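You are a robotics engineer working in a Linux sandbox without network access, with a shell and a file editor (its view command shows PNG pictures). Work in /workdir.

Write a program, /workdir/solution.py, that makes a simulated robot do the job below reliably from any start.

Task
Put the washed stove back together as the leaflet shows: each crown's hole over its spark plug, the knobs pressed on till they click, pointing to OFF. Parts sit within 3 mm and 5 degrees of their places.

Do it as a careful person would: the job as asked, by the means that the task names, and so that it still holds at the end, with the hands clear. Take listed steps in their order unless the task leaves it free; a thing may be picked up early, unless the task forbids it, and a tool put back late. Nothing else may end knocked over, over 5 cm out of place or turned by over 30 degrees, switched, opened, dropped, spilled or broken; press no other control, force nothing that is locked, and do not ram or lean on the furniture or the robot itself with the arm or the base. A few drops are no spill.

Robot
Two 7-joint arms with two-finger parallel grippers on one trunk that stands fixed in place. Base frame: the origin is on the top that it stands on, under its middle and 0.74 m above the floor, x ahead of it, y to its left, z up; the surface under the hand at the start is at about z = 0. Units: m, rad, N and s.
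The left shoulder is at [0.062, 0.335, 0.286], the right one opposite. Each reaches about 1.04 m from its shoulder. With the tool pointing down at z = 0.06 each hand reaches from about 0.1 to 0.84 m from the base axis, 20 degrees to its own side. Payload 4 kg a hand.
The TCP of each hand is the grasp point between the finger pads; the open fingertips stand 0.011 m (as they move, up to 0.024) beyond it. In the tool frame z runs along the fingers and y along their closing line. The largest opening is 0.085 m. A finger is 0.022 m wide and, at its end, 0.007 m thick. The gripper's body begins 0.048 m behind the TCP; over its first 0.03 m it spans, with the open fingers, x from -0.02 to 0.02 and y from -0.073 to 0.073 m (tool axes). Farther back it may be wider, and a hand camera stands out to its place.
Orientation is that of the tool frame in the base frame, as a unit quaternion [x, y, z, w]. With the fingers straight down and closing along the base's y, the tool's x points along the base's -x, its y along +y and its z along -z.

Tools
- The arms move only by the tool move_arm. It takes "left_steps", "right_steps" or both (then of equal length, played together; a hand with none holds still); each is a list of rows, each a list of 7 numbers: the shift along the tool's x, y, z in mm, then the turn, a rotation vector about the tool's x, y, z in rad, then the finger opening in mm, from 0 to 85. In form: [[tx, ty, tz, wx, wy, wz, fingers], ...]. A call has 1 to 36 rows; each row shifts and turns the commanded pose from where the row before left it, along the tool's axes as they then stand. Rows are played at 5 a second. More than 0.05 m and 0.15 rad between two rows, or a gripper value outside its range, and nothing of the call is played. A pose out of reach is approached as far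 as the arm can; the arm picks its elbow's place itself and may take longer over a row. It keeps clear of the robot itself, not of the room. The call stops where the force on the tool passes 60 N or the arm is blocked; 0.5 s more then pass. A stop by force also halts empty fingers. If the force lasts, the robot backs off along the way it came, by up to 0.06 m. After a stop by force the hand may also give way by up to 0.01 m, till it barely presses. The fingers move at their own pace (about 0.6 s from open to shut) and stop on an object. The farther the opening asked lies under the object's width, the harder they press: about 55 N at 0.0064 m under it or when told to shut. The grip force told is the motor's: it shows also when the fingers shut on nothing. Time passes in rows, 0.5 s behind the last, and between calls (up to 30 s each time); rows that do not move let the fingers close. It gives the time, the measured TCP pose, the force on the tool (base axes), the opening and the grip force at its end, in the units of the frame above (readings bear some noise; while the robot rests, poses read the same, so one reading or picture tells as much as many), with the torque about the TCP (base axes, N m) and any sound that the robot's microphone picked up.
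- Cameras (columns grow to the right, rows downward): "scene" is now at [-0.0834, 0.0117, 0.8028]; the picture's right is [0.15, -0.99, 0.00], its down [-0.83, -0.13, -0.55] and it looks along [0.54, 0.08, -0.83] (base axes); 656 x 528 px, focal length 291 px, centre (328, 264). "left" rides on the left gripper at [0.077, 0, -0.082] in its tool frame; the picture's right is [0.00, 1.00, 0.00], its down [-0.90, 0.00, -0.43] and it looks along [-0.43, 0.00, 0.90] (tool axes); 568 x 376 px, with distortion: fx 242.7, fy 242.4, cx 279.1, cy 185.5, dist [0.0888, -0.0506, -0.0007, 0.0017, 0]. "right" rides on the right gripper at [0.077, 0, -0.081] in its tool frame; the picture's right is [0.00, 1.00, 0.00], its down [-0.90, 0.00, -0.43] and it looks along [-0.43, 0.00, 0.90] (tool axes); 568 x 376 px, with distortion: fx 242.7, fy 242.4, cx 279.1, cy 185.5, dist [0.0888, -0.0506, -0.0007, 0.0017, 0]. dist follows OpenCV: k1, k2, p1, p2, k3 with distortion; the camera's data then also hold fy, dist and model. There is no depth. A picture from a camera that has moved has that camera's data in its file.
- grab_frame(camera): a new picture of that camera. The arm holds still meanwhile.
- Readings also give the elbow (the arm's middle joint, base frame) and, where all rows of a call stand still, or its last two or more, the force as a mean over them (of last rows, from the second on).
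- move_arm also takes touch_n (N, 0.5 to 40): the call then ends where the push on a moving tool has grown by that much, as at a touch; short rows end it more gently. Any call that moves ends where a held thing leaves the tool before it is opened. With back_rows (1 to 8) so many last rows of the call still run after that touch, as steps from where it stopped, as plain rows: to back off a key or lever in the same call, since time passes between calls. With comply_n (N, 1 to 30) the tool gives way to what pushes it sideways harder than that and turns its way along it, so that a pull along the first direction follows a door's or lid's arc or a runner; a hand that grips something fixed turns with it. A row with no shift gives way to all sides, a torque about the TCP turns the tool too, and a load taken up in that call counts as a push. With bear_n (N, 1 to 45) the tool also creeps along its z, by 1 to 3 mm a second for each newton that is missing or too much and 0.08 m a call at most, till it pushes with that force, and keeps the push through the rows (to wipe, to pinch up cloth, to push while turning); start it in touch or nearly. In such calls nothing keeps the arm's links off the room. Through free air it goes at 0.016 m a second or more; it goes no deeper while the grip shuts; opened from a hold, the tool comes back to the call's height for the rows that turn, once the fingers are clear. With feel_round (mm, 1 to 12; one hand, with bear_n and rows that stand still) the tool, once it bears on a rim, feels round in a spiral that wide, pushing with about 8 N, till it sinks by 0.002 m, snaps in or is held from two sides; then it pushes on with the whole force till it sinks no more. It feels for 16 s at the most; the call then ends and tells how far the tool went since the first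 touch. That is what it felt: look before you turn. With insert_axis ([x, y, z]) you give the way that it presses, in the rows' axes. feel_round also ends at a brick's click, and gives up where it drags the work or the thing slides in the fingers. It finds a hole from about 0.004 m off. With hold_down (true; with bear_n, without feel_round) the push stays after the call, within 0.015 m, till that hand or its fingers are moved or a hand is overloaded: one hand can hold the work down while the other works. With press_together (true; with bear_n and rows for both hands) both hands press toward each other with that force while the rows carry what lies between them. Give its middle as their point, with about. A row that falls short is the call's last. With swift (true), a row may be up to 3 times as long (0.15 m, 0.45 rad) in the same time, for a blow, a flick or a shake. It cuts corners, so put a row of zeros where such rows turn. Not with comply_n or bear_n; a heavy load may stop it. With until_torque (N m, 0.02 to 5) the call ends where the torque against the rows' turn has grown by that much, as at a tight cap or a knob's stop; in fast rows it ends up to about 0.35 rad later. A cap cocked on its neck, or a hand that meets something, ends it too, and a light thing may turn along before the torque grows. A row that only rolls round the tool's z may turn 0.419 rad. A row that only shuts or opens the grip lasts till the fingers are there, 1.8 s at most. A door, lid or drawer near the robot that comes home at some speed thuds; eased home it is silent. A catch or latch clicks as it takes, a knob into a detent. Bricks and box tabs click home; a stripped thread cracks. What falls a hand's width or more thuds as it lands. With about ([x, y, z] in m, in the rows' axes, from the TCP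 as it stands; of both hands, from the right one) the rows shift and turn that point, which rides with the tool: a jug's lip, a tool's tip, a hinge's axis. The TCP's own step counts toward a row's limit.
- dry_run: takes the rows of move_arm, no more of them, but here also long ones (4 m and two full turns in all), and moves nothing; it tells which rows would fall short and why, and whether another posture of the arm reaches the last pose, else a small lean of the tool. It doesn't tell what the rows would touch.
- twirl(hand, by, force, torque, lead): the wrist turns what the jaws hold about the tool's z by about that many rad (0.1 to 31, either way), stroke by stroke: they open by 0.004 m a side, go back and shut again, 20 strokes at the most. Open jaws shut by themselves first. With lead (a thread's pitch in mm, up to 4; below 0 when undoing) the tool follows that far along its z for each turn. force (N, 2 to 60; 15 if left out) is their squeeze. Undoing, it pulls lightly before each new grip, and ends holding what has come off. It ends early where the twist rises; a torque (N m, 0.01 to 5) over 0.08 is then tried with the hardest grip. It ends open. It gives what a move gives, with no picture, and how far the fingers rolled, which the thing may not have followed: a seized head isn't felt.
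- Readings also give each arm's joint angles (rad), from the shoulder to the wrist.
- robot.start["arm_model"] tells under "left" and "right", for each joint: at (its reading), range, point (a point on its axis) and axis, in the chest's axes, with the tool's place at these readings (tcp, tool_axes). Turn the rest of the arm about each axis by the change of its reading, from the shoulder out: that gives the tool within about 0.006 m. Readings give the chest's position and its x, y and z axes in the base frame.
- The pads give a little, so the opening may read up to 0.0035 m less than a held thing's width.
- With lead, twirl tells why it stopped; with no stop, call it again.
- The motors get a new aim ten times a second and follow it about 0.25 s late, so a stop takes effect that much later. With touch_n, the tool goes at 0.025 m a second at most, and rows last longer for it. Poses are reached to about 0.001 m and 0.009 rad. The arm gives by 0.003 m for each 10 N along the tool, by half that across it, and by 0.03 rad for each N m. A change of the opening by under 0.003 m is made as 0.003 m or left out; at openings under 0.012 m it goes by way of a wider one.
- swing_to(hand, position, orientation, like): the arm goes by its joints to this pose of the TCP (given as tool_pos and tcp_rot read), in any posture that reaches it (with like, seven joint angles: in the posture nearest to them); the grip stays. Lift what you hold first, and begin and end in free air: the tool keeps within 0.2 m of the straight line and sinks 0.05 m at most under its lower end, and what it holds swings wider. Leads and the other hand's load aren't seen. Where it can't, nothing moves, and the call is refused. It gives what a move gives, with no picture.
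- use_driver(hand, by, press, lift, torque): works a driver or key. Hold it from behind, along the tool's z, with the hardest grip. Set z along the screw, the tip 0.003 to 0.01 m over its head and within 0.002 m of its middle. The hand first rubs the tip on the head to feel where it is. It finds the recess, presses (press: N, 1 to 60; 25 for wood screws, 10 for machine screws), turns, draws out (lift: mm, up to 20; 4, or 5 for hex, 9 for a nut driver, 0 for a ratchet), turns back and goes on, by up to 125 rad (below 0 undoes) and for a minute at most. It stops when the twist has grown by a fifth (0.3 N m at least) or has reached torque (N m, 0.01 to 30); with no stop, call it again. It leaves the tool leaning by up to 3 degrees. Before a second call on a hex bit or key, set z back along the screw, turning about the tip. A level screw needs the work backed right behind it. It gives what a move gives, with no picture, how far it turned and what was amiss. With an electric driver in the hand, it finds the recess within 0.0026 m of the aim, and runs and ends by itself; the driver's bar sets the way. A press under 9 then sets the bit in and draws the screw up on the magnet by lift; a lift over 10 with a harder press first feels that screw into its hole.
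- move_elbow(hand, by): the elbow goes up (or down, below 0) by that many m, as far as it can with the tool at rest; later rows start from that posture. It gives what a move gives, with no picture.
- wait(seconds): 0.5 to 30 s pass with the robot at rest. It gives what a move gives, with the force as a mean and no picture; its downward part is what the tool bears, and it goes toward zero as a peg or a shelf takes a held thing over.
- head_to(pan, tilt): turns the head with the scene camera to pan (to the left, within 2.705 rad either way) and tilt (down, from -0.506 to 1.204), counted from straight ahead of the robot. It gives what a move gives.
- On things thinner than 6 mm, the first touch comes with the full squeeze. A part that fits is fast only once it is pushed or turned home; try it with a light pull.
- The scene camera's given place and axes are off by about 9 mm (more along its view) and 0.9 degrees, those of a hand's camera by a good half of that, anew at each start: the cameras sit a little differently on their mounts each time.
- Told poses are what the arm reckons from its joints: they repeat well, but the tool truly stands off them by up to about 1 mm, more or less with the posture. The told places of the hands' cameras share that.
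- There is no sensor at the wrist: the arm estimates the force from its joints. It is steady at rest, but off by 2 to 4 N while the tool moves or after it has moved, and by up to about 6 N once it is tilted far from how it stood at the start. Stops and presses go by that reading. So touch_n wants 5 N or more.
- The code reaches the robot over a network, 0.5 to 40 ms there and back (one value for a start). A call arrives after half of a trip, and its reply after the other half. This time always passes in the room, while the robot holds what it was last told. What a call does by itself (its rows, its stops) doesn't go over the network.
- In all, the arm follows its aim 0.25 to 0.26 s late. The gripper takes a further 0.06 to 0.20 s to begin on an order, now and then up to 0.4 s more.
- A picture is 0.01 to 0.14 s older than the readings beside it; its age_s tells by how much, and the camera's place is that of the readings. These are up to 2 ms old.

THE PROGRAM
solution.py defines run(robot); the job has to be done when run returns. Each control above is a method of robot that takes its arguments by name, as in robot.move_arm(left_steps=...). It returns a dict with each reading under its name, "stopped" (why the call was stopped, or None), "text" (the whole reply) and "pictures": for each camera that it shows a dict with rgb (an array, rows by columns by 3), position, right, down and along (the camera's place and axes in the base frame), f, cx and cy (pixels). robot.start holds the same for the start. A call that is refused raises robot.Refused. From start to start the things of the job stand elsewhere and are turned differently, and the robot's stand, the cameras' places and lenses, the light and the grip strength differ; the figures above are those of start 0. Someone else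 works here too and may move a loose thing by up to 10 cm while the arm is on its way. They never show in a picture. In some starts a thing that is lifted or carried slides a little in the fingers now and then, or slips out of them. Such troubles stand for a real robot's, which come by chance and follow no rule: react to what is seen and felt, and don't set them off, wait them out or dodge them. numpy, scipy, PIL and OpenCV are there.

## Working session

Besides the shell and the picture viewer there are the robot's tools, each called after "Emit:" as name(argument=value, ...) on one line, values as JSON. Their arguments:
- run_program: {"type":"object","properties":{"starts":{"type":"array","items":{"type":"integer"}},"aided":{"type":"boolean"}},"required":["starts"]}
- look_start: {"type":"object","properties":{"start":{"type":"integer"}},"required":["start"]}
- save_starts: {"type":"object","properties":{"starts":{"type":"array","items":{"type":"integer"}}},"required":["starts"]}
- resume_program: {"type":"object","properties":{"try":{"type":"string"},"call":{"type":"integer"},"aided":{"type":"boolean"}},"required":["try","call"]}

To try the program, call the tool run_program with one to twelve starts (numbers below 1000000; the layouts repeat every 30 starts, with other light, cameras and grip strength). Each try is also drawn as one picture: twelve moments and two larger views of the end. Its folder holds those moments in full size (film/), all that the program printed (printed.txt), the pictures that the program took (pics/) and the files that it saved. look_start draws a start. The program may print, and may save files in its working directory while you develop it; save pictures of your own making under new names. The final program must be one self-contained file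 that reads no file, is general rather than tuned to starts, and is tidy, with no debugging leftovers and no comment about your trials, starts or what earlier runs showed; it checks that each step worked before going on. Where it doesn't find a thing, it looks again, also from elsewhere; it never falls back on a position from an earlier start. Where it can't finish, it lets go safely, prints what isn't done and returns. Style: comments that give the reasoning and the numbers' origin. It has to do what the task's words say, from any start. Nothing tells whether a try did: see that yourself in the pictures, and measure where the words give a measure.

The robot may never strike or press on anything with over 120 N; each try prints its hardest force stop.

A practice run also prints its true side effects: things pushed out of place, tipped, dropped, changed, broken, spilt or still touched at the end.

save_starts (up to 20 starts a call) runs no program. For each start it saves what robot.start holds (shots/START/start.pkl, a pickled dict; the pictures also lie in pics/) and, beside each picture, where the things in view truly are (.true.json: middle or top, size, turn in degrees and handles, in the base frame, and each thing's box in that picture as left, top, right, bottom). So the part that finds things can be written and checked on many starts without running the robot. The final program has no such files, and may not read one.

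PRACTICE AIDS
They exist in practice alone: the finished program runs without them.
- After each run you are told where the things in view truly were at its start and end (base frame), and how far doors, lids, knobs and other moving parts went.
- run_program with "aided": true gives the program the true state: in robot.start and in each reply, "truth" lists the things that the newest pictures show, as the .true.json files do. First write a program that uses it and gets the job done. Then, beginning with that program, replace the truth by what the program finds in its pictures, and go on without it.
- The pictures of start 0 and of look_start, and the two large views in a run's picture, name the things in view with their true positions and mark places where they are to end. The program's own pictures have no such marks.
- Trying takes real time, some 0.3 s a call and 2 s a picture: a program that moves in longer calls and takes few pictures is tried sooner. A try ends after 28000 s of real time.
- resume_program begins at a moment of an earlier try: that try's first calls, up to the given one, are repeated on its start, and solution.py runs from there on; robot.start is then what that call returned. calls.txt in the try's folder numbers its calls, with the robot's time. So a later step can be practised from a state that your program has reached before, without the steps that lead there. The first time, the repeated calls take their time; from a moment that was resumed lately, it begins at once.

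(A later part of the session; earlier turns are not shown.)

```bash
cd /workdir && cat src/i_*.py
```

```text
# -------------------------------------------------------------------------------------- the job

LOOK, HOVER = 75.0, 35.0    # how far back from a grasp the first close look is, and the last
HEADROOM = 15.0
ATTEMPTS = 10               # for each part
PICTURES = 450              # for the whole job: five times what it takes if nothing goes wrong
# Where a part is tried, round the place that the pictures give. A cap's recess leaves it 1.4 mm
# of play, and these lie close enough together not to pass it by.
PROBES = [np.zeros(3), *rim(1.5, 0, 6), *carry(spin(Z, 30 * DEG), rim(2.7, 0, 6))]


class Job:
    def __init__(self, robot):
        self.robot = robot
        self.arms = [Arm(robot, "left", 1), Arm(robot, "right", -1)]
        self.arm = self.arms[0]     # the one at work; the other is at rest
        self.scene = Scene(None)
        self.stoves = {}            # the stove's pose as each arm reckons it; they differ by 2 mm
        self.sights = []            # the latest views of a search, so that the next is a new one
        self.losses = []            # (kind, point) of every search for a part that went astray
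        self.dropped = set()        # the kinds that have fallen, and so may have turned over
        self.is_upset = False       # whether a mishap over the stove may have shifted what is on it

    # -- getting about

    def travel(self, target, load=None):
        """Moves to a pose: straight if the way is free, else up, over and down."""
        arm, terrain = self.arm, self.scene.terrain(columns=False)    # a route goes round those
        points = np.vstack(hand_cloud(round(max(arm.width, arm.opening))))
        pace = {}
        if load is not None:
            points, pace = np.vstack([points, load]), dict(step=25, swing=0.1)
        way = [arm.tool, *arm.route([arm.tool, target], 12, 0.1)]
        lacking = np.array([HEADROOM - terrain.clearance(carry(tool, points), RAIL_HEIGHT)[-1]
                            for tool in way])
        stops = [target]
        if lacking.max() > 0:
            height = max(tool[2, 3] + max(lack, 0) for tool, lack in zip(way, lacking))
            stops = [raised(end, height - end[2, 3]) for end in (arm.tool, target)] + stops
        arm.glide(*stops, **pace)

    def use(self, arm):
        if arm is not self.arm:
            self.travel(self.arm.rest)
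            self.arm, self.scene.stove = arm, self.stoves.get(arm, self.scene.stove)
        arm.lift_elbow()

    def is_free(self, arm, tool, terrain):
        points = carry(tool, np.vstack(hand_cloud(OPEN)))
        return arm.strain(tool) < np.inf and terrain.clearance(points, RAIL_HEIGHT)[-1] > HEADROOM

    def look_at(self, point, distance=320, slant=25, others=()):
        """A view of a point, about `slant` degrees from the vertical and from another side than
        the other views, by the arm that gets it most easily; None if neither does."""
        options = []
        for arm, *angles in itertools.product(self.arms, range(-24, 13, 12), range(-24, 25, 12),
                                              range(-120, 121, 30)):
            tool = arm.aimed(point, distance, *angles)
            sight = (tool @ arm.mount)[:3, 2]
            likeness = [unit(sight[:2]) @ unit((point - view.pose[:3, 3])[:2]) for view in others]
            cost = (arm.strain(tool) + 3 * tilt(tool @ pose(axes=DOWN)) + 8 * max([0.2, *likeness])
                    + abs(np.arccos(-sight[2]) / DEG - slant) / 3 + 3 * (arm is not self.arm)
                    + np.linalg.norm(point - arm.shoulder) / 100)
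            options.append((cost, arm, tool))
        terrain = self.scene.terrain()
        for _, arm, tool in sorted(options, key=lambda option: option[0]):
            if self.is_free(arm, tool, terrain):
                self.use(arm)
                arm.opening = OPEN
                self.travel(tool)
                return arm.look()
        return None

    # -- getting to know the stove and the cameras

    def first_sight(self):
        """The stove's rough pose: from the first pictures, or else from high over the table."""
        views = [View(self.robot.start["pictures"][arm.name], arm.tool, arm.width, np.eye(4))
                 for arm in self.arms]
        for arm in self.arms:
            arm.unwind()
        for fit in filter(None, map(find_stove, views)):
            return fit.pose
        for arm, bearing in itertools.product(self.arms, (-0.6, 0.1, -1.1)):
            arm.glide(arm.tool_at([arm.side * bearing, 400, 340, 0, 0, 0]))
            fit = find_stove(arm.look())
            arm.glide(raised(arm.rest, 90))
            if fit:
                return fit.pose
        raise Setback("the stove isn't to be seen")

    def calibrate_camera(self, arm):
        """Looks at the bare stove from several sides; the camera's mount is off by up to 15 mm."""
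        self.use(arm)
        terrain, middle, sights = self.scene.terrain(), carry(self.scene.stove, (-45, 5, 0)), []
        for angles in ((0, 0, 70), (-22, 0, 35), (0, 18, 0), (0, -18, 0), (-22, 0, -35), (0, 0, -70)):
            tool = arm.aimed(middle, 260, *angles)
            if self.is_free(arm, tool, terrain):
                self.travel(tool)
                view = arm.look()
                fit = find_stove(view)
                if fit:
                    sights.append((view, fit))
        if len(sights) < 3:
            raise Setback(f"the {arm.name} camera saw the stove too seldom")
        arm.mount_error, self.scene.stove = calibrate(sights)
        self.stoves[arm] = self.scene.stove

    def prepare(self):
        self.scene.stove = levelled(self.first_sight())
        for arm in self.arms:
            self.calibrate_camera(arm)
            for x in (60, -120):
                self.survey(carry(self.scene.stove, (x, arm.side * 380 + 15, -PLATE_HEIGHT)))

    # -- finding a part

    def survey(self, point, **how):
        view = self.look_at(point, **how)
        if view:
            self.scene.update(view)
        return view

    def seek(self, kind, point):
        """Looks from up to three sides for a part that may lie any way up, on or off the stove."""
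        scene, views, best = self.scene, [], None
        others = [s.pose for s in scene.known(kind) if s.score > SURE]
        for distance in (280, 240, 320):
            view = self.survey(point, distance=distance, others=self.sights[-2:])
            views += [view] if view else []
            self.sights += views[-1:]
            # A survey takes all parts to be upright, so what it adds here is judged anew.
            scene.loose = [s for s in scene.loose
                           if s.kind is not kind or any(apart(s.pose, at) < 15 for at in others)]
            if len(views) > 1:
                best = search(kind, [scene.unexplained(view) for view in views], point)[0]
                if best.score > SURE:
                    break
        if best and best.score > LIKELY + 0.05:
            scene.note([best, *scene.loose])

    def locate(self, kind):
        """The loose parts of a kind, in the order to take them.

        One that went astray is sought where it last was. If none is known then, the whole table
        is searched: first for an upright part, then for one that lies any way up.
        """
        scene = self.scene
        if kind in scene.astray and scene.is_missing(kind):
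            self.losses.append((kind, scene.astray[kind]))
            self.seek(kind, scene.astray[kind])
        points = [arm.shoulder * (1, 1, 0) + turn(Z * arm.side * bearing * DEG) @ X * 150
                  for arm in self.arms for bearing in (110, 35, -40)]
        points += [carry(scene.stove, (x, y, -PLATE_HEIGHT)) for x, y in
                   ((-230, 0), (-100, -370), (80, -370), (-20, -600), (-100, 400), (80, 400), (0, 620))]
        for point in points:
            if not scene.known(kind):
                self.survey(point)
        for point in [point for lost, point in self.losses if lost is kind][:-4:-1] + points[::-1]:
            if not scene.known(kind):
                self.seek(kind, point)
        if not scene.known(kind):
            raise Setback("it isn't to be seen")
        if kind in scene.overturned:
            scene.overturned.remove(kind)
            scene.turn_over(kind)
        # What lies on the stove is in the way of the rest. Of the other knobs, the one on the
        # left comes first, while its arm has all stems to choose from.
        return sorted(scene.known(kind), key=lambda s: (not is_on_stove(s.pose), -s.pose[1, 3]))

    # -- taking it

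    def choose(self, part, arms):
        """The plans for a part, the easiest first.

        One that has fallen over or is hemmed in is first stood in the open.
        """
        kind, terrain = part.kind, self.scene.terrain(but=part)
        spots = self.scene.spots(part, terrain)
        found = [] if is_fallen(part.pose) else self.plain_plans(part, arms, spots, terrain)
        return found or plans(kind, takes(arms, kind, part.pose, terrain, anyhow=True),
                              functools.partial(stood_up, kind, spots), terrain)

    def plain_plans(self, part, arms, spots, terrain):
        """Plans for an upright part. If its turn hasn't come, it is put aside.

        One that is hard to bring straight to its place may be put down and taken anew, in another
        grip or by the other arm.
        """
        scene, kind = self.scene, part.kind
        ways = takes(arms, kind, part.pose, terrain)
        if kind is not scene.empty[0].kind:
            aside = [Goal(at, None, 0) for spot in spots for at in alike(pose(spot), 0)[::2]]
            return plans(kind, ways, lambda hold: aside, terrain)
        seats = [Goal(at, place, 0) for place in scene.empty if place.kind is kind
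                 for at in alike(scene.stove @ place.at, kind.period)]
        found = plans(kind, ways, lambda hold: seats, terrain)
        if not found or (found[0].cost > 9 and not is_on_stove(part.pose)):
            stopovers = []
            for spot in spots[:2]:
                at = pose(spot, seats[0].pose[:3, :3])
                onward = plans(kind, takes(self.arms, kind, at, terrain), lambda hold: seats, terrain)
                stopovers += [Goal(turned, None, 5 + plan.cost + np.linalg.norm(offset(turned, at)[3:]))
                              for plan in onward[:1] for turned in alike(at, 0)]
            found += plans(kind, ways, lambda hold: stopovers, terrain)
        return sorted(found, key=lambda plan: plan.cost)

    def feasible(self, options):
        """The first of the plans that the arm itself finds within reach."""
        for plan in options[:4] + options[4::max(len(options) // 12, 1)]:
            take, give = plan.start @ plan.hold.tool, plan.goal.pose @ plan.hold.tool
            top = max(take[2, 3], give[2, 3]) + 70
            if self.arm.can_reach(backed(take, HOVER), take, raised(take, top - take[2, 3]),
                                  raised(give, top - give[2, 3]), give):
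                return plan
        raise Setback("no grip reaches it")

    def look_closely(self, plan):
        """A view from beside the way down to a part; with the last look, that gives its height."""
        arm, terrain, take = plan.arm, self.scene.terrain(), plan.start @ plan.hold.tool
        options = [(arm.strain(tool) + (back - LOOK) / 20 - abs(aside) / 15, tool)
                   for back, aside in itertools.product((LOOK, LOOK + 40), (-70, -35, 0, 35, 70))
                   for tool in [backed(take, back) @ pose(Y * aside)]
                   if self.is_free(arm, tool, terrain)]
        self.use(arm)
        arm.opening = OPEN if options else plan.hold.width + SPARE
        self.travel(min(options, key=lambda option: option[0])[1] if options else backed(take, LOOK))
        return arm.look()

    def approach(self, kind):
        """Brings the hand over a part. It is looked at twice on the way, as it may have been moved."""
        scene = self.scene
        for part in self.locate(kind):
            options = self.choose(part, self.arms)
            if options:
                break
        else:
            scene.forget(part)
            scene.astray.setdefault(kind, part.pose[:3, 3])
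            raise Setback("no grip reaches it")
        scene.astray.setdefault(kind, part.pose[:3, 3])
        first, arm = self.look_closely(options[0]), self.arm
        scene.update(first)
        near = [s for s in scene.known(kind) if apart(s.pose, part.pose) < 20]
        if not near:
            raise Setback("it isn't where it was")
        scene.forget(near[0])
        scene.astray[kind] = near[0].pose[:3, 3]
        part = near[0]._replace(pose=measure(kind, [scene.around(first, near[0])], near[0].pose).pose)
        scene.loose.append(part)
        try:
            plan = self.feasible(self.choose(part, [arm]))
            arm.opening = plan.hold.width + SPARE
            self.travel(backed(plan.start @ plan.hold.tool, HOVER))
        finally:
            scene.forget(part)
        last = scene.around(arm.look(), part)
        fit = measure(kind, [last, scene.around(first, part)], plan.start)
        moved = offset(fit.pose, plan.start)
        if min(fit.score, confirm(last, kind, fit.pose).score) < 0.45 \
                or np.linalg.norm(moved[:3]) > 8 or np.linalg.norm(moved[3:]) > 15 * DEG:
            raise Setback("the two looks at it disagree")
        return plan._replace(start=fit.pose)

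    def pick_up(self, kind, plan):
        arm, hold = self.arm, plan.hold
        take = plan.start @ hold.tool
        if arm.feel([backed(take, HOVER - 5), take], 5, 10):
            # The open fingers are shorter than they will be on the part.
            early = carry(inverse(arm.tool), take[:3, 3])[2]
            arm.glide(backed(arm.tool, fingertip(hold.width) - fingertip(arm.opening) + 1))
            if early > 4:
                raise Setback("the fingers met something on the way down")
        arm.grip(0)
        if abs(arm.width - hold.width) > 3:
            arm.grip(hold.width + SPARE)
            raise Setback("the fingers didn't close on it rightly")
        self.scene.vacated.append(Sighting(kind, plan.start, 1, None))

    # -- putting it in its place

    def bring(self, kind, plan, at):
        """Carries the held part to just over a pose."""
        self.travel(raised(at, kind.hover) @ plan.hold.tool, carry(inverse(plan.hold.tool), kind.hull))

    def in_hand(self, view, kind, hold):
        """The held part's pose in a view. It can only have slid along the pads or swung between them."""
        expected = view.tool @ inverse(hold.tool)
        pads = view.tool @ pose(Z * (fingertip(hold.width) - 5))
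        belief = firmness((3, 0.7, 3), (1.5, 5, 1.5), pads[:3, :3], pads[:3, 3] - expected[:3, 3])
        best = None
        for x, z, swing in itertools.product((0, -4, 4), (0, 4), (0, -8, 8)):
            start = pads @ pose((x, 0, z), turn(Y * swing * DEG)) @ inverse(pads) @ expected
            fit = Fit(kind.shape, [view], start, belief, reaches=(6, 4, 3, 2, 2)[kind.is_bare:])
            if best is None or fit.score > best.score + 0.05:
                best = fit
            if best.score > 0.72:
                break
        return best

    def probe(self, tool):
        """How far over this pose the held part touches down."""
        arm = self.arm
        clear = max(arm.tool[2, 3] - tool[2, 3], 0) + 4
        way = [raised(arm.tool, 4), raised(tool, clear)] if clear < 28 else [raised(tool, clear - 4)]
        arm.feel([*way, way[-1], raised(tool, -8)], 2, 8)
        return arm.tool[2, 3] - tool[2, 3]

    def feel_into_seat(self, kind, tool):
        """Lowers the held part round a pose until it goes in, and tells whether it did.

        Caps and ring sink by less than the pictures tell heights to. They are first set on the
        rim beside their seat, and have to come lower than that.
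        """
        shifts, heights = [4.5 * unit(tool[:3, 0] * (1, 1, 0))] * kind.is_flat + PROBES, []
        highest = max(kind.ledge / 2, 3.5)
        for shift in shifts:
            heights.append(self.probe(pose(shift) @ tool))
            if heights[-1] < kind.ledge / 2 and not kind.is_flat:
                return True
            if np.ptp(heights) > 0.7 * kind.ledge and min(heights) < highest:
                break
        has_sunk = np.ptp(heights) > kind.ledge / 2
        if kind.is_flat and kind in self.dropped and not has_sunk:
            self.scene.overturned.add(kind)
            raise Setback("it has no recess underneath, so it must be upside down")
        best = int(np.argmin(heights)) if has_sunk else int(kind.is_flat)
        if best != len(heights) - 1:
            heights.append(self.probe(pose(shifts[best]) @ tool))
        return heights[-1] < highest

    def press_home(self):
        """Pushes a knob on till it clicks; that takes up to 45 N."""
        for force in (30, 45, 45):
            if not self.arm.clicked:
                self.arm.press(force)
        return self.arm.clicked

    def fit_in(self, kind, plan):
        """Brings the held part to its place and seats it, by what a picture shows of both."""
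        arm, scene = self.arm, self.scene
        on_stove = inverse(scene.stove) @ plan.goal.pose
        self.bring(kind, plan, plan.goal.pose)
        for _ in range(4):
            view = arm.look()
            if arm.width < plan.hold.width / 2:
                raise Setback("it slipped out of the fingers")
            held = self.in_hand(view, kind, plan.hold)
            stove = scene.see_stove(view, (kind.shape.solids, held.pose))
            seat = stove @ on_stove @ inverse(held.pose) @ view.tool
            above = raised(seat, kind.hover)
            if held.score < 0.45:
                break
            if np.linalg.norm(offset(above, arm.tool) / MISSED) < 1:
                arm.clicked = False
                if self.feel_into_seat(kind, seat) and (kind is not KNOB or self.press_home()):
                    return
                arm.glide(raised(arm.tool, above[2, 3] - arm.tool[2, 3]), step=10)
            arm.glide(above, step=10)
        raise Setback("it doesn't go into its place")

    def put_down(self, kind, plan, at):
        """Lowers the held part at a pose till it touches; at a slant, no farther than planned."""
        self.bring(kind, plan, at)
        self.arm.feel([raised(at, 0 if is_fallen(at) else -25) @ plan.hold.tool], 3, 8)

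    def let_go(self, plan):
        arm = self.arm
        arm.grip(plan.hold.width + SPARE)
        arm.glide(raised(backed(arm.tool, 20), 30), step=20)

    # -- checking

    def note_near(self, kind, view, at):
        """Notes a loose part if a view shows it at about this pose; else it counts as astray."""
        scene = self.scene
        part = confirm(scene.around(view, Sighting(kind, at, 0, view)), kind, at)
        if part.score > SURE and not is_fallen(at):
            scene.note([part, *scene.loose])
            scene.astray.pop(kind, None)
        else:
            scene.astray[kind] = at[:3, 3]

    def check(self, place, view):
        """Whether a part sits in its place; one that doesn't is counted among the loose ones.

        One view has to show it well within the 3 mm and 5 degrees that are asked. If it doesn't,
        views from two other sides are added, which measure better.
        """
        scene, kind, at, views = self.scene, place.kind, self.scene.stove @ place.at, []
        in_front = [(other.kind.shape.solids, scene.stove @ other.at) for other in scene.over(place)]
        in_front += [(s.kind.shape.solids, s.pose) for s in scene.loose]
        for share, least in ((0.75, 0.45), (0.8, 0.4), (0.95, 0.2 if scene.over(place) else 0.3)):
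            view = self.look_at(at[:3, 3], 210, 25, views) or view if views else view
            views.append(scene.aligned(view, *in_front).without(*in_front))
            fit = measure_seated(kind, views, at)
            error = offset(fit.pose, at)
            error[5] = wrap(error[5], kind.period or 1e-9)
            sizes = np.hypot(*error[:2]) / 3, abs(error[2]) / 4.5, np.linalg.norm(error[3:]) / DEG / 5
            if fit.score > least and max(sizes) < share:
                return True
        if fit.count < 40:      # too little of it shows to doubt it
            return True
        for other in scene.over(place):
            scene.filled.remove(other)
            scene.loose.append(Sighting(other.kind, scene.stove @ other.at, 1, view))
        scene.filled.remove(place)
        self.note_near(kind, view, fit.pose)
        return False

    def audit(self):
        """Looks over all that is fitted, from the top down; a crown under its cap doesn't show."""
        scene = self.scene
        for burner in BURNERS.values():
            middle = carry(scene.stove, (-35, burner.y, 20))
            covers = [s for s in scene.loose if s.kind.is_flat and apart(s.pose, pose(middle)) < 70]
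            places = [place for place in scene.filled[::-1] if place.at[1, 3] == burner.y
                      and not (place.kind.is_bare and (scene.over(place) or covers))]
            view = places and self.look_at(middle, 220, 10)
            for place in places:
                if view and not self.check(place, view):
                    print(f"{place.kind.name}: it has been shifted")
        self.is_upset = False

    # -- the whole

    def move(self, kind):
        """Takes a part one step on: into its place, or to where it can be taken anew."""
        scene, plan = self.scene, self.approach(kind)
        self.pick_up(kind, plan)
        try:
            if plan.goal.place:
                self.fit_in(kind, plan)
            else:
                self.put_down(kind, plan, plan.goal.pose)
        except Setback:
            self.give_up_hold(kind, plan)
            raise
        scene.astray[kind] = plan.goal.pose[:3, 3]
        self.let_go(plan)
        if plan.goal.place:
            scene.filled.append(plan.goal.place)
            del scene.astray[kind]
            if not self.check(plan.goal.place, self.arm.look()):
                raise Setback("it doesn't sit rightly")
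        else:
            self.note_near(kind, self.arm.look(), plan.goal.pose)

    def give_up_hold(self, kind, plan):
        """After a setback with a part in hand: puts it back, if it is still there."""
        arm, scene = self.arm, self.scene
        self.is_upset |= apart(arm.tool, scene.stove) < 280
        with contextlib.suppress(Setback):
            arm.grip(0)
            if arm.width > plan.hold.width / 2:
                self.put_down(kind, plan, plan.start)
            else:
                self.dropped.add(kind)
        under = (arm.tool @ inverse(plan.hold.tool))[:3, 3] * (1, 1, 0)
        scene.astray[kind] = under + Z * max(-scene.terrain().clearance(under[None])[0], 0)
        arm.grip(plan.hold.width + SPARE)

    def withdraw(self):
        """Gets the empty hand clear of the work after a setback."""
        arm = self.arm
        with contextlib.suppress(Setback):
            if arm.tool[2, 3] < 180:
                arm.glide(raised(backed(arm.tool, 20), 40), step=20)
        if arm.is_jammed:
            arm.unwind()

    def assemble(self):
        scene, tries = self.scene, Counter()
        while (scene.empty and tries[scene.empty[0]] < ATTEMPTS
               and sum(arm.pictures for arm in self.arms) < PICTURES):
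            tries[scene.empty[0]] += 1
            kind = scene.next_kind()
            try:
                if self.is_upset:
                    for missing in list(scene.astray):
                        self.locate(missing)
                    self.audit()
                    kind = scene.next_kind()
                self.move(kind)
                if not scene.empty:
                    self.audit()
            except Setback as setback:
                print(f"{kind.name}: {setback}")
                self.withdraw()

    def run(self):
        try:
            self.prepare()
            self.assemble()
            self.travel(self.arm.rest)
        except Setback as setback:
            print(f"stopped: {setback}")
            with contextlib.suppress(Setback):
                self.withdraw()
        if self.scene.empty:
            print("not in place:", ", ".join(place.kind.name for place in self.scene.empty))
        else:
            print("the stove is put together")


def run(robot):
    Job(robot).run()
```

```bash
cd /workdir && cat dev/lib.py dev/cv.sh dev/ed.py && ls tries 2>/dev/null | tail -20; ls
```

```text
import sys,json,pickle,glob,time,numpy as np,cv2
def load(names='abc'):
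    g={}
    for f in sorted(glob.glob('/workdir/src/*.py')):
        if f.split('/')[-1][0] in names: exec(compile(open(f).read(),f,'exec'),g)
    return g
def loadpic(f):
    d=json.load(open(f[:-4]+'.json')); d['rgb']=cv2.imread(f)[...,::-1].copy(); return d
def mount(G,h):
    d=pickle.load(open('/workdir/shots/0/start.pkl','rb')); p=d['pictures'][h]
    from scipy.spatial.transform import Rotation as R
    T=G['pose'](np.array(d[h+'_tool_pos'])*1000,R.from_quat(d[h+'_tcp_rot']).as_matrix())
    u,_,v=np.linalg.svd(np.array([p[k] for k in('right','down','along')]).T)
    return G['inverse'](T)@G['pose'](np.array(p['position'])*1000,u@v)
def old(G,run,n,h,w=85):
    c=pickle.load(open('/workdir/dev/corr0.pkl','rb'))[h]; p=loadpic(f'/workdir/runs/{run:03d}_start0/pics/{n:03d}_{h}.png')
    u,_,v=np.linalg.svd(np.array([p[k] for k in('right','down','along')]).T)
    tool=G['pose'](np.array(p['position'])*1000,u@v)@G['inverse'](mount(G,h))
    v=G['View'](p,tool,w,G['pose'](c[:3]*1000,G['turn'](c[3:6]))); v.name=f'{run}/{n}'; return v
def draw(G,v,items=(),sc=2,crop=None,mask=True,gamma=0.7,size=None):
    im=(255*(v.colour[...,::-1]/255)**gamma).astype(np.uint8)
    if crop is not None:
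        c=v.project(np.array(crop[0],float)); r=crop[1]*v.focal[0]/max(20,((crop[0]-v.pose[:3,3])@v.pose[:3,2])); S=size or 400; sc=S/2/r; o=c-r; W=H=S
    else: o=np.zeros(2); H,W=int(im.shape[0]*sc),int(im.shape[1]*sc)
    M=np.array([[sc,0,-o[0]*sc],[0,sc,-o[1]*sc]]); im=cv2.warpAffine(im,M,(W,H),flags=cv2.INTER_CUBIC)
    if mask:
        m=cv2.warpAffine(v.hidden*255,M,(W,H))>127; cs,_=cv2.findContours(m.astype(np.uint8),cv2.RETR_LIST,cv2.CHAIN_APPROX_NONE); cv2.drawContours(im,cs,-1,(255,120,0),1)
    for sh,at in items:
        P,px,n,g=v.edges(sh,at); f,c=v.steps(sh.mix[P],px,n,2)
        for u,ff,cc in zip(px,f,c):
            cv2.circle(im,tuple(((u-o)*sc).round().astype(int).tolist()),1,(0,255,0) if abs(ff+.35)<1 and cc>.06 else (0,0,255),-1)
    im=im[::-1,::-1].copy(); cv2.putText(im,getattr(v,'name',''),(3,14),0,.5,(0,255,255)); return im
def sheet(ims,cols,out='/workdir/m.png'):
    h=max(i.shape[0] for i in ims);w=max(i.shape[1] for i in ims)
    ims=[cv2.copyMakeBorder(i,0,h-i.shape[0],0,w-i.shape[1],0) for i in ims]
    while len(ims)%cols: ims.append(np.zeros_like(ims[0]))
    cv2.imwrite(out,np.vstack([np.hstack(ims[i:i+cols]) for i in range(0,len(ims),cols)]))
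_LK={}
def looks(run):
    if run not in _LK:
        _LK[run]=pickle.load(open(f'/workdir/runs/{run}/looks.pkl','rb'))
        fs=sorted(f for f in glob.glob(f'/workdir/runs/{run}/pics/*.png') if not f.split('/')[-1].startswith('000'))
        for l,f in zip(_LK[run],fs[len(fs)-len(_LK[run]):]): l.setdefault('file',f)
    return _LK[run]
def view_of(G,l):
    p=loadpic(l['file'])
    if 'told' in l: p['position']=l['told'][:3,3]/1000
    v=G['View'](p,l['tool'],l['width'],l['mount']); v.name=l['file'].split('/')[-3].replace('start','')+'#%d'%l['call']; v.l=l; return v
def look(G,run,call): return view_of(G,next(l for l in looks(run) if l['call']==call))
def height(k): return 8 if k.name=='ring' else k.hull[:,2].max()
def kind_of(G,name): return next(k for k in G['KINDS'] if k.name==name.replace('stove ',''))
def true_parts(G,l):
    """(kind, pose, tilt) by the truth; tilt direction unknown, so level."""
    out=[]
    for t in l['truth']:
        n=t['name'].replace('stove ','')
        if n in [k.name for k in G['KINDS']]:
            k=kind_of(G,n); yaw=t['yaw']+(90 if n=='knob' else 45 if 'trivet' in n else 0)
            out.append((k,G['pose'](np.array(t['centre'])*1000-(0,0,height(k)/2),G['turn']((0,0,np.radians(yaw)))),t['tilt']))
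    return out
def scene_of(G,l):
    sc=G['Scene'](l['stove'])
    for n,at in l['filled']: sc.filled.append(next(p for p in sc.empty if p.kind.name==n and np.allclose(p.at[:2,3],at[:2,3])))
    sc.loose=[G['Sighting'](kind_of(G,n),at,s,view_of(G,l) if 0 else None) for n,at,s in l['loose']]
    return sc
#!/bin/sh
# compact per-part view of runs
for r in "$@"; do echo; echo "## $r"; grep -E '=====|PROBE|SEATED|!!|SEEK|Traceback|Error' /workdir/runs/$r/log.txt | sed -E 's/  PROBE .*h (\S+)/\1/; s/  SEATED (\w)\w+ [a-z ]*(ERR )?/\1 /; s/ tilt 0.0\// t/; s/ +/ /g' | tr '\n' ' ' | sed 's/=====/\n/g' | cut -c1-${W:-260}; done
def _rw(f,fn):
    s=open('/workdir/src/'+f).read(); open('/workdir/src/'+f,'w').write(fn(s) or s)
def sub(f,a,b,n=1):
    s=open('/workdir/src/'+f).read()
    if (s.count(a)!=n if n else not s.count(a)): print('SUB FAILED',f,s.count(a),repr(a[:70])); return
    open('/workdir/src/'+f,'w').write(s.replace(a,b))
def between(f,a,b,new):
    s=open('/workdir/src/'+f).read(); i=s.find(a); j=s.find(b,i) if b else len(s)
    if i<0 or j<0: print('BETWEEN FAILED',f,repr(a[:50]),i,j); open('/tmp/failed_block.txt','w').write(new); return
    open('/workdir/src/'+f,'w').write(s[:i]+new+s[j:])
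__pycache__
dev
m.png
m2.png
m3.png
pics
runs
shots
solution.py
src
start0
tab.py
tab.txt
tab2.py
```

```bash
cd /workdir && ls runs | tail -30; du -sh runs; ls runs/016_start61; tail -5 runs/016_start61/printed.txt; tail -3 runs/016_start61/calls.txt | cut -c1-200; W=200 dev/cv.sh 016_start61 016_start72
```

```text
010_start5
010_start6
010_start7
010_start8
011_start0
012_start8
013_start17
013_start6
014_start0
014_start12
014_start3
014_start9
015_start32
015_start35
015_start40
015_start47
015_start48
015_start50
015_start52
015_start53
015_start54
015_start57
015_start58
015_start59
016_start61
016_start63
016_start66
016_start69
016_start72
016_start76
1.8G	runs
calls.txt
film
film.png
log.txt
looks.pkl
pics
printed.txt
rec.pkl
solution.py
small cap: it slipped out of the fingers
medium trivet: it slipped out of the fingers
medium trivet: it isn't to be seen
medium trivet: it isn't to be seen
medium trivet: it isn't to be seen
771 2376.9 s grab_frame
772 2380.3 s move_arm
773 2380.4 s grab_frame

## 016_start61

 medium crown t66.7 -0.87 T [-0.5 0.5 -1. ] dh -0.1 t0 
 small crown t86.6 -0.40 T [ 0.5 -0.5 -1. ] dh -0.1 t0 
 large crown t111.0 1.21 T [ 0.1 -0.4 -0.8] dh 0.1 t0 
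 ring t133.7 1.49 -0.01 T [-0.9 0.6 -0.1] dh -0.0 t0 
 centre cap t157.4 !! centre cap: it slipped out of the fingers  SEEK centre cap [406.6 213.6 110.8] -> [('[438.9 239.7 103.4 h-5.1 t32.1]', np.float64(0.58), 'ERR [ 0. -1.6 0.1] dh -0.0 tilt 32.1/0')
 AUDIT t191.6 T [-0.9 0.6 -0.1] dh -0.0 t0 T [ 0.5 -0.4 -1. ] dh 0.1 t0 T [-0.3 0.6 -1. ] dh 0.1 t0 
 centre cap t201.1  SEEK centre cap [406.6 213.6 110.8] -> [] TRUE [440. 240. 106.] h-44.0 t0 !! centre cap: no grip reaches it 
 centre cap t237.7  SEEK centre cap [406.6 213.6 110.8] -> [('[439.5 239.4 103.6 h-1.7 t27.6]', np.float64(0.58), 'ERR [ 0.6 -1.7 0.5] dh 0.0 tilt 27.6/0')] TRUE [440. 240. 106.] h-44.0 t0 1.40 -0.50 
 small cap t283.7 !! small cap: it slipped out of the fingers  SEEK small cap [ 302.6 -153.9 0. ] -> [('[274.6 -193.2 15.4 h-4.2 t0.4]', np.float64(0.98), 'ERR [-0.3 0.7 0.6] dh 0.0 tilt 0.4/0')] TRUE
 AUDIT t310.8 T [ 0.3 -0.5 -0.4] dh -0.0 t0 T [-0.7 0.5 -0.1] dh 0.0 t0 T [ 0.5 -0.5 -1. ] dh -0.1 t0 T [-0.5 0.5 -1. ] dh -0.1 t0 
 small cap t318.8 !! small cap: it slipped out of the fingers  SEEK small cap [408.9 80.4 94.4] -> [('[401.4 42.8 81.0 h0.8 t33.2]', np.float64(0.89), 'ERR [-0.9 1.1 -0.3] dh 0.0 tilt 33.2/35')] TRUE 
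 AUDIT t340.7 T [ 0.3 -0.5 -0.4] dh -0.0 t0 T [-0.7 0.5 -0.1] dh 0.0 t0 T [-0.5 0.5 -1. ] dh -0.1 t0 
 small cap t348.0 !! small cap: it slipped out of the fingers  SEEK small cap [363.1 36.7 65.3] -> [('[391.7 35.8 69.8 h-6.7 t9.9]', np.float64(0.73), 'ERR [-0.5 0.2 1. ] dh -0.0 tilt 9.9/7')] TRUE [3
 AUDIT t376.7 T [ 0.3 -0.5 -0.4] dh -0.0 t0 T [-0.7 0.5 -0.1] dh 0.0 t0 T [-0.5 0.5 -1. ] dh -0.1 t0 
 small cap t385.0  SEEK small cap [363.1 36.7 65.3] -> [('[391.8 35.9 69.8 h1.1 t9.0]', np.float64(0.73), 'ERR [-0.3 0.4 1.1] dh 0.0 tilt 9.0/7')] TRUE [392. 35. 72.] h-69.0 t7 !! small cap: it slippe
 AUDIT t427.9 T [ 0.3 -0.5 -0.4] dh -0.0 t0 T [-0.7 0.5 -0.1] dh 0.0 t0 T [-0.5 0.5 -1. ] dh -0.1 t0 
 small cap t434.1 
 small cap t450.9 1.45 -0.55 T [-0.5 -1.5 -1.2] dh -0.0 t0 
 medium cap t471.8 2.81 0.81 T [ 0.5 0.5 -0.8] dh -0.0 t0 
 medium trivet t495.9 !! medium trivet: it slipped out of the fingers  SEEK medium trivet [ 476.9 -171.5 0. ] -> [] TRUE [ 498. -211. 64.] h-54.0 t31  SEEK medium trivet [ 476.9 -171.5 0. ] -> [] TRUE

## 016_start72

 medium crown t66.2 -1.24 T [ 0.5 -0.9 -1. ] dh 0.1 t0 
 small crown t85.6 !! small crown: the two looks at it disagree 
 small crown t101.2  SEEK small crown [ 364.9 -140.6 7.7] -> [('[343.7 -203.7 7.6 h4.3 t2.4]', np.float64(0.82), 'ERR [ 0.3 -0.6 -0.6] dh 111.3 tilt 2.4/0')] TRUE [ 343. -203. 19.] h-107.0 t0 -0.62 T 
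 large crown t142.4 1.63 T [ 0.4 -0. -0.8] dh -0.0 t0 
 ring t165.7 1.06 -0.04 0.56 1.16 0.06 T [-0.6 -1. -0.1] dh 0.0 t0 
 centre cap t197.0 !! centre cap: it slipped out of the fingers  SEEK centre cap [415.4 275.8 110.5] -> [('[435.9 293.8 103.7 h-0.2 t24.1]', np.float64(0.72), 'ERR [ 0.8 -1.2 0.7] dh -0.0 tilt 24.1/0'
 AUDIT t226.2 T [-0.6 -1. -0.1] dh 0.0 t0 T [ 0.3 -0. -1. ] dh -0.0 t0 T [ 0.2 -1. -1. ] dh -0.0 t0 
 centre cap t237.0  SEEK centre cap [415.4 275.8 110.5] -> [('[435.7 293.5 102.1 h-0.8 t10.1]', np.float64(0.73), 'ERR [ 0.2 -0.8 -0.7] dh -0.0 tilt 10.1/0')] TRUE [436. 294. 106.] h-164.0 t0 1.55 -0.
 small cap t277.4 !! small cap: it slipped out of the fingers  SEEK small cap [ 309.3 -105.2 0. ] -> [('[277.1 -139.8 15.2 h-1.5 t1.9]', np.float64(0.97), 'ERR [0.2 0.3 0.5] dh 0.0 tilt 1.9/0')] TRUE 
 AUDIT t298.9 T [ 0.4 -0. -0.4] dh 0.0 t0 T [-0.6 -1. -0.1] dh 0.0 t0 T [ 0.3 -0. -1. ] dh -0.0 t0 T [ 0.2 -1. -1. ] dh -0.0 t0 
 small cap t310.6 !! small cap: it slipped out of the fingers  SEEK small cap [407.3 137.1 94.4] -> [('[399.7 101.5 80.7 h7.0 t34.3]', np.float64(0.91), 'ERR [-0.6 -0.3 -0.6] dh 0.0 tilt 34.3/36')] TR
 AUDIT t333.4 T [ 0.4 -0. -0.4] dh 0.0 t0 T [-0.6 -1. -0.1] dh 0.0 t0 T [ 0.2 -1. -1. ] dh -0.0 t0 
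 small cap t342.2 
 small cap t365.7 !! small cap: it slipped out of the fingers  SEEK small cap [366.2 121.5 65.6] -> [('[318.4 96.4 65.7 h-4.9 t1.5]', np.float64(0.96), 'ERR [ 1.4 0.3 -0.1] dh -0.0 tilt 1.5/0')] TRUE 
 AUDIT t387.5 T [ 0.4 -0. -0.4] dh 0.0 t0 T [-0.6 -1. -0.1] dh 0.0 t0 T [ 0.2 -1. -1. ] dh -0.0 t0 
 small cap t400.3 1.18 0.58 0.68 -0.22 T [-0.7 -1. -1.2] dh -0.0 t0 
 medium cap t426.8 2.03 1.23 0.33 T [-0.5 0.1 -0.8] dh -0.0 t0 
 medium trivet t457.3 !! medium trivet: it slipped out of the fingers 
 medium trivet t471.2  SEEK medium trivet [ 484.5 -131.7 0. ] -> [] TRUE [ 486. -154. 46.] h39.0 t0  SEEK medium trivet [ 484.5 -131.7 0. ] -> [] TRUE [ 486. -154. 46.] h39.0 t0  SEEK medium trivet [4
 medium trivet t901.6  SEEK medium trivet [ 484.5 -131.7 0. ] -> [] TRUE [ 486. -154. 46.] h39.0 t0  SEEK medium trivet [ 484.5 -131.7 0. ] -> [] TRUE [ 486. -154. 46.] h39.0 t0  SEEK medium trivet [ 
 medium trivet t1376.7  SEEK medium trivet [ 484.5 -131.7 0. ] -> [] TRUE [ 486. -154. 46.] h39.0 t0  SEEK medium trivet [ 484.5 -131.7 0. ] -> [] TRUE [ 486. -154. 46.] h39.0 t0  SEEK medium trivet [
 medium trivet t1876.4  SEEK medium trivet [ 484.5 -131.7 0. ] -> [] TRUE [ 486. -154. 46.] h39.0 t0  SEEK medium trivet [ 484.5 -131.7 0. ] -> [] TRUE [ 486. -154. 46.] h39.0 t0  SEEK medium trivet [
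 medium trivet t2383.9  SEEK medium trivet [ 484.5 -131.7 0. ] -> [] TRUE [ 486. -154. 46.] h39.0 t0  SEEK medium trivet [ 484.5 -131.7 0. ] -> [] TRUE [ 486. -154. 46.] h39.0 t0  SEEK medium trivet [
 medium trivet t2901.0  SEEK medium trivet [ 484.5 -131.7 0. ] -> [] TRUE [ 486. -154. 46.] h39.0 t0  SEEK medium trivet [ 484.5 -131.7 0. ] -> [] TRUE [ 486. -154. 46.] h39.0 t0  SEEK medium trivet [
 medium trivet t3407.4  SEEK medium trivet [ 484.5 -131.7 0. ] -> [] TRUE [ 486. -154. 46.] h39.0 t0  SEEK medium trivet [ 484.5 -131.7 0. ] -> [] TRUE [ 486. -154. 46.] h39.0 t0  SEEK medium trivet [
```

```bash
cd /workdir && cat dev/slips.py; for r in 010 013 015; do python3 dev/slips.py $r 2>&1 | cut -c1-220; done
```

```text
import sys,pickle,numpy as np,glob
np.set_printoptions(suppress=True,precision=0,linewidth=200)
for f in sorted(sum([glob.glob(f'/workdir/runs/{p}_*/rec.pkl') for p in sys.argv[1:]],[])):
    R=pickle.load(open(f,'rb'))
    for i,(n,k,r) in enumerate(R):
        if n=='move_arm' and isinstance(r,dict) and 'left the tool' in r['text']:
            h='left' if 'left_steps' in k else 'right'
            prev=next(x[2] for x in R[i-1::-1] if x[0]=='move_arm' and h+'_steps' in x[1])
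            ex=[l[:40] for l in r['text'].split('\n') if l.startswith(('stopped','heard','INJ'))]
            print(f.split('/')[-2],i,h,'rows',len(k[h+'_steps']),'from',np.array(prev[h+'_tool_pos'])*1000,'w',round(prev[h+'_gripper_width']*1000,1),'at',np.array(r[h+'_tool_pos'])*1000,'dt',round(r['t']-prev['t'],1),ex)
010_start1 87 left rows 22 from [306. 479.  41.] w 21.5 at [306. 479. 112.] dt 1.2 ['stopped in row 4 (left hand): the held t']
010_start1 177 right rows 22 from [ 457. -216.   73.] w 6.9 at [ 457. -216.  157.] dt 1.1 ['stopped in row 4 (right hand): the held ']
010_start2 115 left rows 21 from [275. -88.  33.] w 53.6 at [275. -88. 120.] dt 1.5 ['stopped in row 5 (left hand): the held t']
010_start2 231 right rows 36 from [ 219. -306.   41.] w 13.2 at [ 283. -240.  180.] dt 2.7 ['heard: thud', 'stopped in row 11 (right hand): the held']
010_start3 150 right rows 20 from [ 482. -349.   77.] w 6.9 at [ 481. -349.  158.] dt 1.2 ['stopped in row 4 (right hand): the held ']
010_start4 85 left rows 24 from [265. 558.  40.] w 21.6 at [368. 466. 151.] dt 2.8 ['heard: thud', 'stopped in row 12 (left hand): the held ']
015_start32 195 right rows 22 from [ 498. -116.   74.] w 6.7 at [476. -14. 206.] dt 2.7 ['stopped in row 11 (right hand): the held']
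015_start40 84 left rows 21 from [260. 542.  40.] w 21.1 at [348. 318. 150.] dt 3.6 ['stopped in row 16 (left hand): the held ']
015_start40 194 left rows 28 from [455. 575.  76.] w 6.9 at [455. 576. 197.] dt 1.7 ['stopped in row 6 (left hand): the held t']
015_start47 159 right rows 23 from [ 387. -168.   73.] w 6.7 at [ 387. -168.  172.] dt 1.3 ['stopped in row 5 (right hand): the held ']
015_start57 192 left rows 36 from [ 19. 428.  37.] w 13.3 at [ 88. 463. 175.] dt 2.8 ['heard: thud', 'stopped in row 12 (left hand): the held ']
015_start58 153 right rows 26 from [ 452. -162.   74.] w 6.8 at [ 452. -163.  253.] dt 2.0 ['stopped in row 8 (right hand): the held ']
```

```bash
cd /workdir && grep -n -A28 'medium trivet: it slipped' runs/016_start61/log.txt | cut -c1-230 | head -40; cat dev/sv.py dev/f2.py
```

```text
517:!! medium trivet: it slipped out of the fingers
518-#290 move_arm r t510.7 n4  [ 518.1 -154.1  171.9] F [-0.9, -2.2, -1.3] w 85.3 q [10, 33, -18, 89, 12, 60, -9] ["right joints allow a turn about the tool's z of: [4.014, -3.84]"]
519-#291 pic right
520-  LOOSE *small trivet [484, -200, 5] 0.98; knob [148, 387, -2] 0.97; *knob [341, -358, 8] 0.96; large trivet [477, 575, 7] 0.90; knob [158, -236, -1] 0.84
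521-#292 move_arm r t514.2 n13  [ 487.8 -195.3  136.6] F [-1.7, -1.5, 0.0] w 85.3 q [20, 30, 4, 101, -3, 49, -83] ["right joints allow a turn about the tool's z of: [2.618, -5.585]"]
522-#293 pic right
523-  LOOSE *small trivet [485, -199, 6] 0.98; knob [148, 387, -2] 0.97; *knob [340, -358, 8] 0.96; large trivet [477, 575, 7] 0.90; knob [158, -236, -1] 0.84
524-  SEEK medium trivet [ 476.9 -171.5    0. ] -> [] TRUE [ 498. -211.   64.] h-54.0 t31
525-#294 move_arm r t524.0 n13  [ 313.8 -593.7  231.2] F [-0.3, -0.7, -1.0] w 85.3 q [-37, 13, 11, 107, -3, 61, 3] ["right joints allow a turn about the tool's z of: [4.363, -3.142]"]
526-#295 move_arm l t526.7 n11  [ -8.3 532.  208.2] F [2.6, 0.1, -0.5] w 85.3 q [-87, -6, 19, 133, 3, 53, -5] ["left joints allow a turn about the tool's z of: [4.887, -2.967]"]
527-#296 pic left
528-  LOOSE small trivet [485, -199, 6] 0.98; *knob [150, 386, -1] 0.97; knob [340, -358, 8] 0.96; large trivet [477, 575, 7] 0.90; knob [158, -236, -1] 0.84
529-#297 move_arm l t529.8 n11  [234.1 455.8 208.9] F [1.4, 1.6, 1.5] w 85.3 q [-51, -5, -13, 131, -2, 54, 3] ["left joints allow a turn about the tool's z of: [2.967, -3.142]"]
530-#298 pic left
531-  LOOSE small trivet [485, -199, 6] 0.98; *knob [149, 386, -1] 0.97; knob [340, -358, 8] 0.96; large trivet [477, 575, 7] 0.90; knob [158, -236, -1] 0.84
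532-#299 move_arm l t532.8 n11  [221.9 200.2 208.1] F [1.4, 0.6, 0.2] w 85.3 q [-23, -10, -52, 131, -9, 54, 17] ["left joints allow a turn about the tool's z of: [2.967, -5.061]"]
533-#300 pic left
534-  LOOSE small trivet [485, -199, 6] 0.98; *knob [149, 386, -1] 0.97; knob [340, -358, 8] 0.96; large trivet [477, 575, 7] 0.90; knob [158, -236, -1] 0.84
535-#301 move_arm l t536.5 n14  [312.2 593.  230.3] F [0.1, -0.4, -0.1] w 85.3 q [-61, 14, -18, 107, 5, 60, -5] ["left joints allow a turn about the tool's z of: [4.363, -3.142]"]
536-#302 move_arm r t539.3 n11  [  -8.6 -534.7  206.8] F [-0.8, -1.1, 1.7] w 85.3 q [-67, -8, 38, 133, 6, 53, -8] ["right joints allow a turn about the tool's z of: [2.967, -4.887]"]
537-#303 pic right
538-  LOOSE small trivet [485, -199, 6] 0.98; knob [149, 386, -1] 0.97; knob [340, -358, 8] 0.96; large trivet [477, 575, 7] 0.90; knob [158, -236, -1] 0.84
539-#304 move_arm r t542.3 n11  [ 235.3 -454.6  209.5] F [1.0, -1.7, 0.1] w 85.3 q [-32, -5, 4, 131, 1, 54, 0] ["right joints allow a turn about the tool's z of: [3.142, -3.142]"]
540-#305 pic right
541-  LOOSE small trivet [485, -199, 6] 0.98; knob [149, 386, -1] 0.97; *knob [341, -357, 8] 0.96; large trivet [477, 575, 7] 0.90; knob [158, -236, -1] 0.84
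542-#306 move_arm r t545.3 n11  [ 221.8 -198.9  208.7] F [1.2, -1.1, 0.1] w 85.3 q [-1, -7, -35, 131, -5, 54, 9] ["right joints allow a turn about the tool's z of: [5.061, -2.967]"]
543-#307 pic right
544-  LOOSE small trivet [485, -199, 6] 0.98; knob [149, 386, -1] 0.97; *knob [341, -358, 7] 0.96; large trivet [477, 575, 7] 0.90; *knob [158, -235, -1] 0.84
545-#308 move_arm r t548.2 n9  [237.5  93.8 208.7] F [-0.4, -1.3, -1.0] w 85.3 q [47, 29, -31, 92, 16, 64, -68] ["right joints allow a turn about the tool's z of: [2.793, -5.061]"]
"""sv.py run name first last [n]: crops of the looks between two calls round a part's true place."""
from lib import *
G=load('abcdefgh'); ims=[]; a=sys.argv[1:]
while a:
    run,name,lo,hi,n=a[:5]; a=a[5:]; k=kind_of(G,name); got=0
    for l in looks(run):
        if int(lo)<=l['call']<=int(hi) and got<int(n):
            T=[t for t in l['truth'] if t['name'].replace('stove ','')==name]
            if not T: continue
            v=view_of(G,l); c=v.lift(v.centre,50); T.sort(key=lambda t:np.hypot(*(np.array(t['centre'][:2])*1000-c[:2])))
            v.name+=' %s t%d'%(l['stack'][0][:6],T[0]['tilt']); got+=1
            ims.append(draw(G,v,[],crop=(np.array(T[0]['centre'])*1000,max(k.radius*1.6,50)),size=250,gamma=.55,mask=False))
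sheet(ims,6)
"""Offline test of search() on the seek views that followed each drop."""
from lib import *
import re,os
G=load('abcdefgh'); globals().update({k:G[k] for k in('pose','carry','tilt','DEG','Z')})
def cases(runs):
    for run in runs:
        L=looks(run); log=open(f'/workdir/runs/{run}/log.txt').read().split('\n'); n=0
        for x in log:
            if x.startswith('#'): n=int(x[1:].split()[0])
            m=re.match(r'!! (.*): it slipped',x)
            if m:
                V=[]
                for l in L:
                    if l['call']>n:
                        if 'seek' in l['stack'] and len(V)<3: V.append(l)
                        elif V: break
                if len(V)>=2: yield run,n,m[1],V
def setup(name,V):
    k=kind_of(G,name); sc=scene_of(G,V[0]); views=[view_of(G,l) for l in V]
    T=[t for l in V for t in l['truth'] if t['name'].replace('stove ','')==name]
    others=[s.pose for s in sc.loose if s.kind is k]+[sc.stove@p.at for p in sc.filled if p.kind is k]
    T=[t for t in T if all(np.hypot(*(np.array(t['centre'][:2])*1000-o[:2,3]))>12 for o in others)]
    c=views[0].lift(views[0].centre,30); T.sort(key=lambda t:np.hypot(*(np.array(t['centre'][:2])*1000-c[:2])))
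    return k,sc,views,(T[0] if T else None)
if __name__=='__main__':
    ims=[]; sel=sys.argv[2] if len(sys.argv)>2 else '.'
    for run,n,name,V in cases(sys.argv[1].split(',')):
        if not re.search(sel,f'{run} {n} {name}'): continue
        k,sc,views,t=setup(name,V); U=[sc.unexplained(v) for v in views]; t0=time.time(); near=views[0].lift(views[0].centre,30); S=G['search'](k,U,near); dt=time.time()-t0
        def err(s): return (np.linalg.norm(carry(s.pose,Z*height(k)/2)-np.array(t['centre'])*1000),abs(tilt(s.pose)/DEG-(min(t['tilt'],180-t['tilt']) if k.is_flat else t['tilt']))) if t else (999,999)
        ok=lambda s: err(s)[0]<8 and err(s)[1]<14
        good=next((s for s in S if ok(s)),None); bad=next((s for s in S if not ok(s)),None)
        print(f"{'ok ' if ok(S[0]) else 'BAD'} {run[4:]} {n} {name} z{t and t['centre'][2]} t{t and t['tilt']} | good",good and f'{good.score:.2f} e{err(good)[0]:.1f}/{err(good)[1]:.0f}','| bad',bad and f'{bad.score:.2f} e{err(bad)[0]:.0f} t{tilt(bad.pose)/DEG:.0f}',f'{dt:.0f}s',flush=True)
        if len(sys.argv)>3:
            c=np.array(t['centre'])*1000
            for u in U: ims.append(draw(G,u,[(k.whole,S[0].pose)],crop=(c,k.radius*1.4+8),size=250,gamma=.6))
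    if ims: sheet(ims,6)
```

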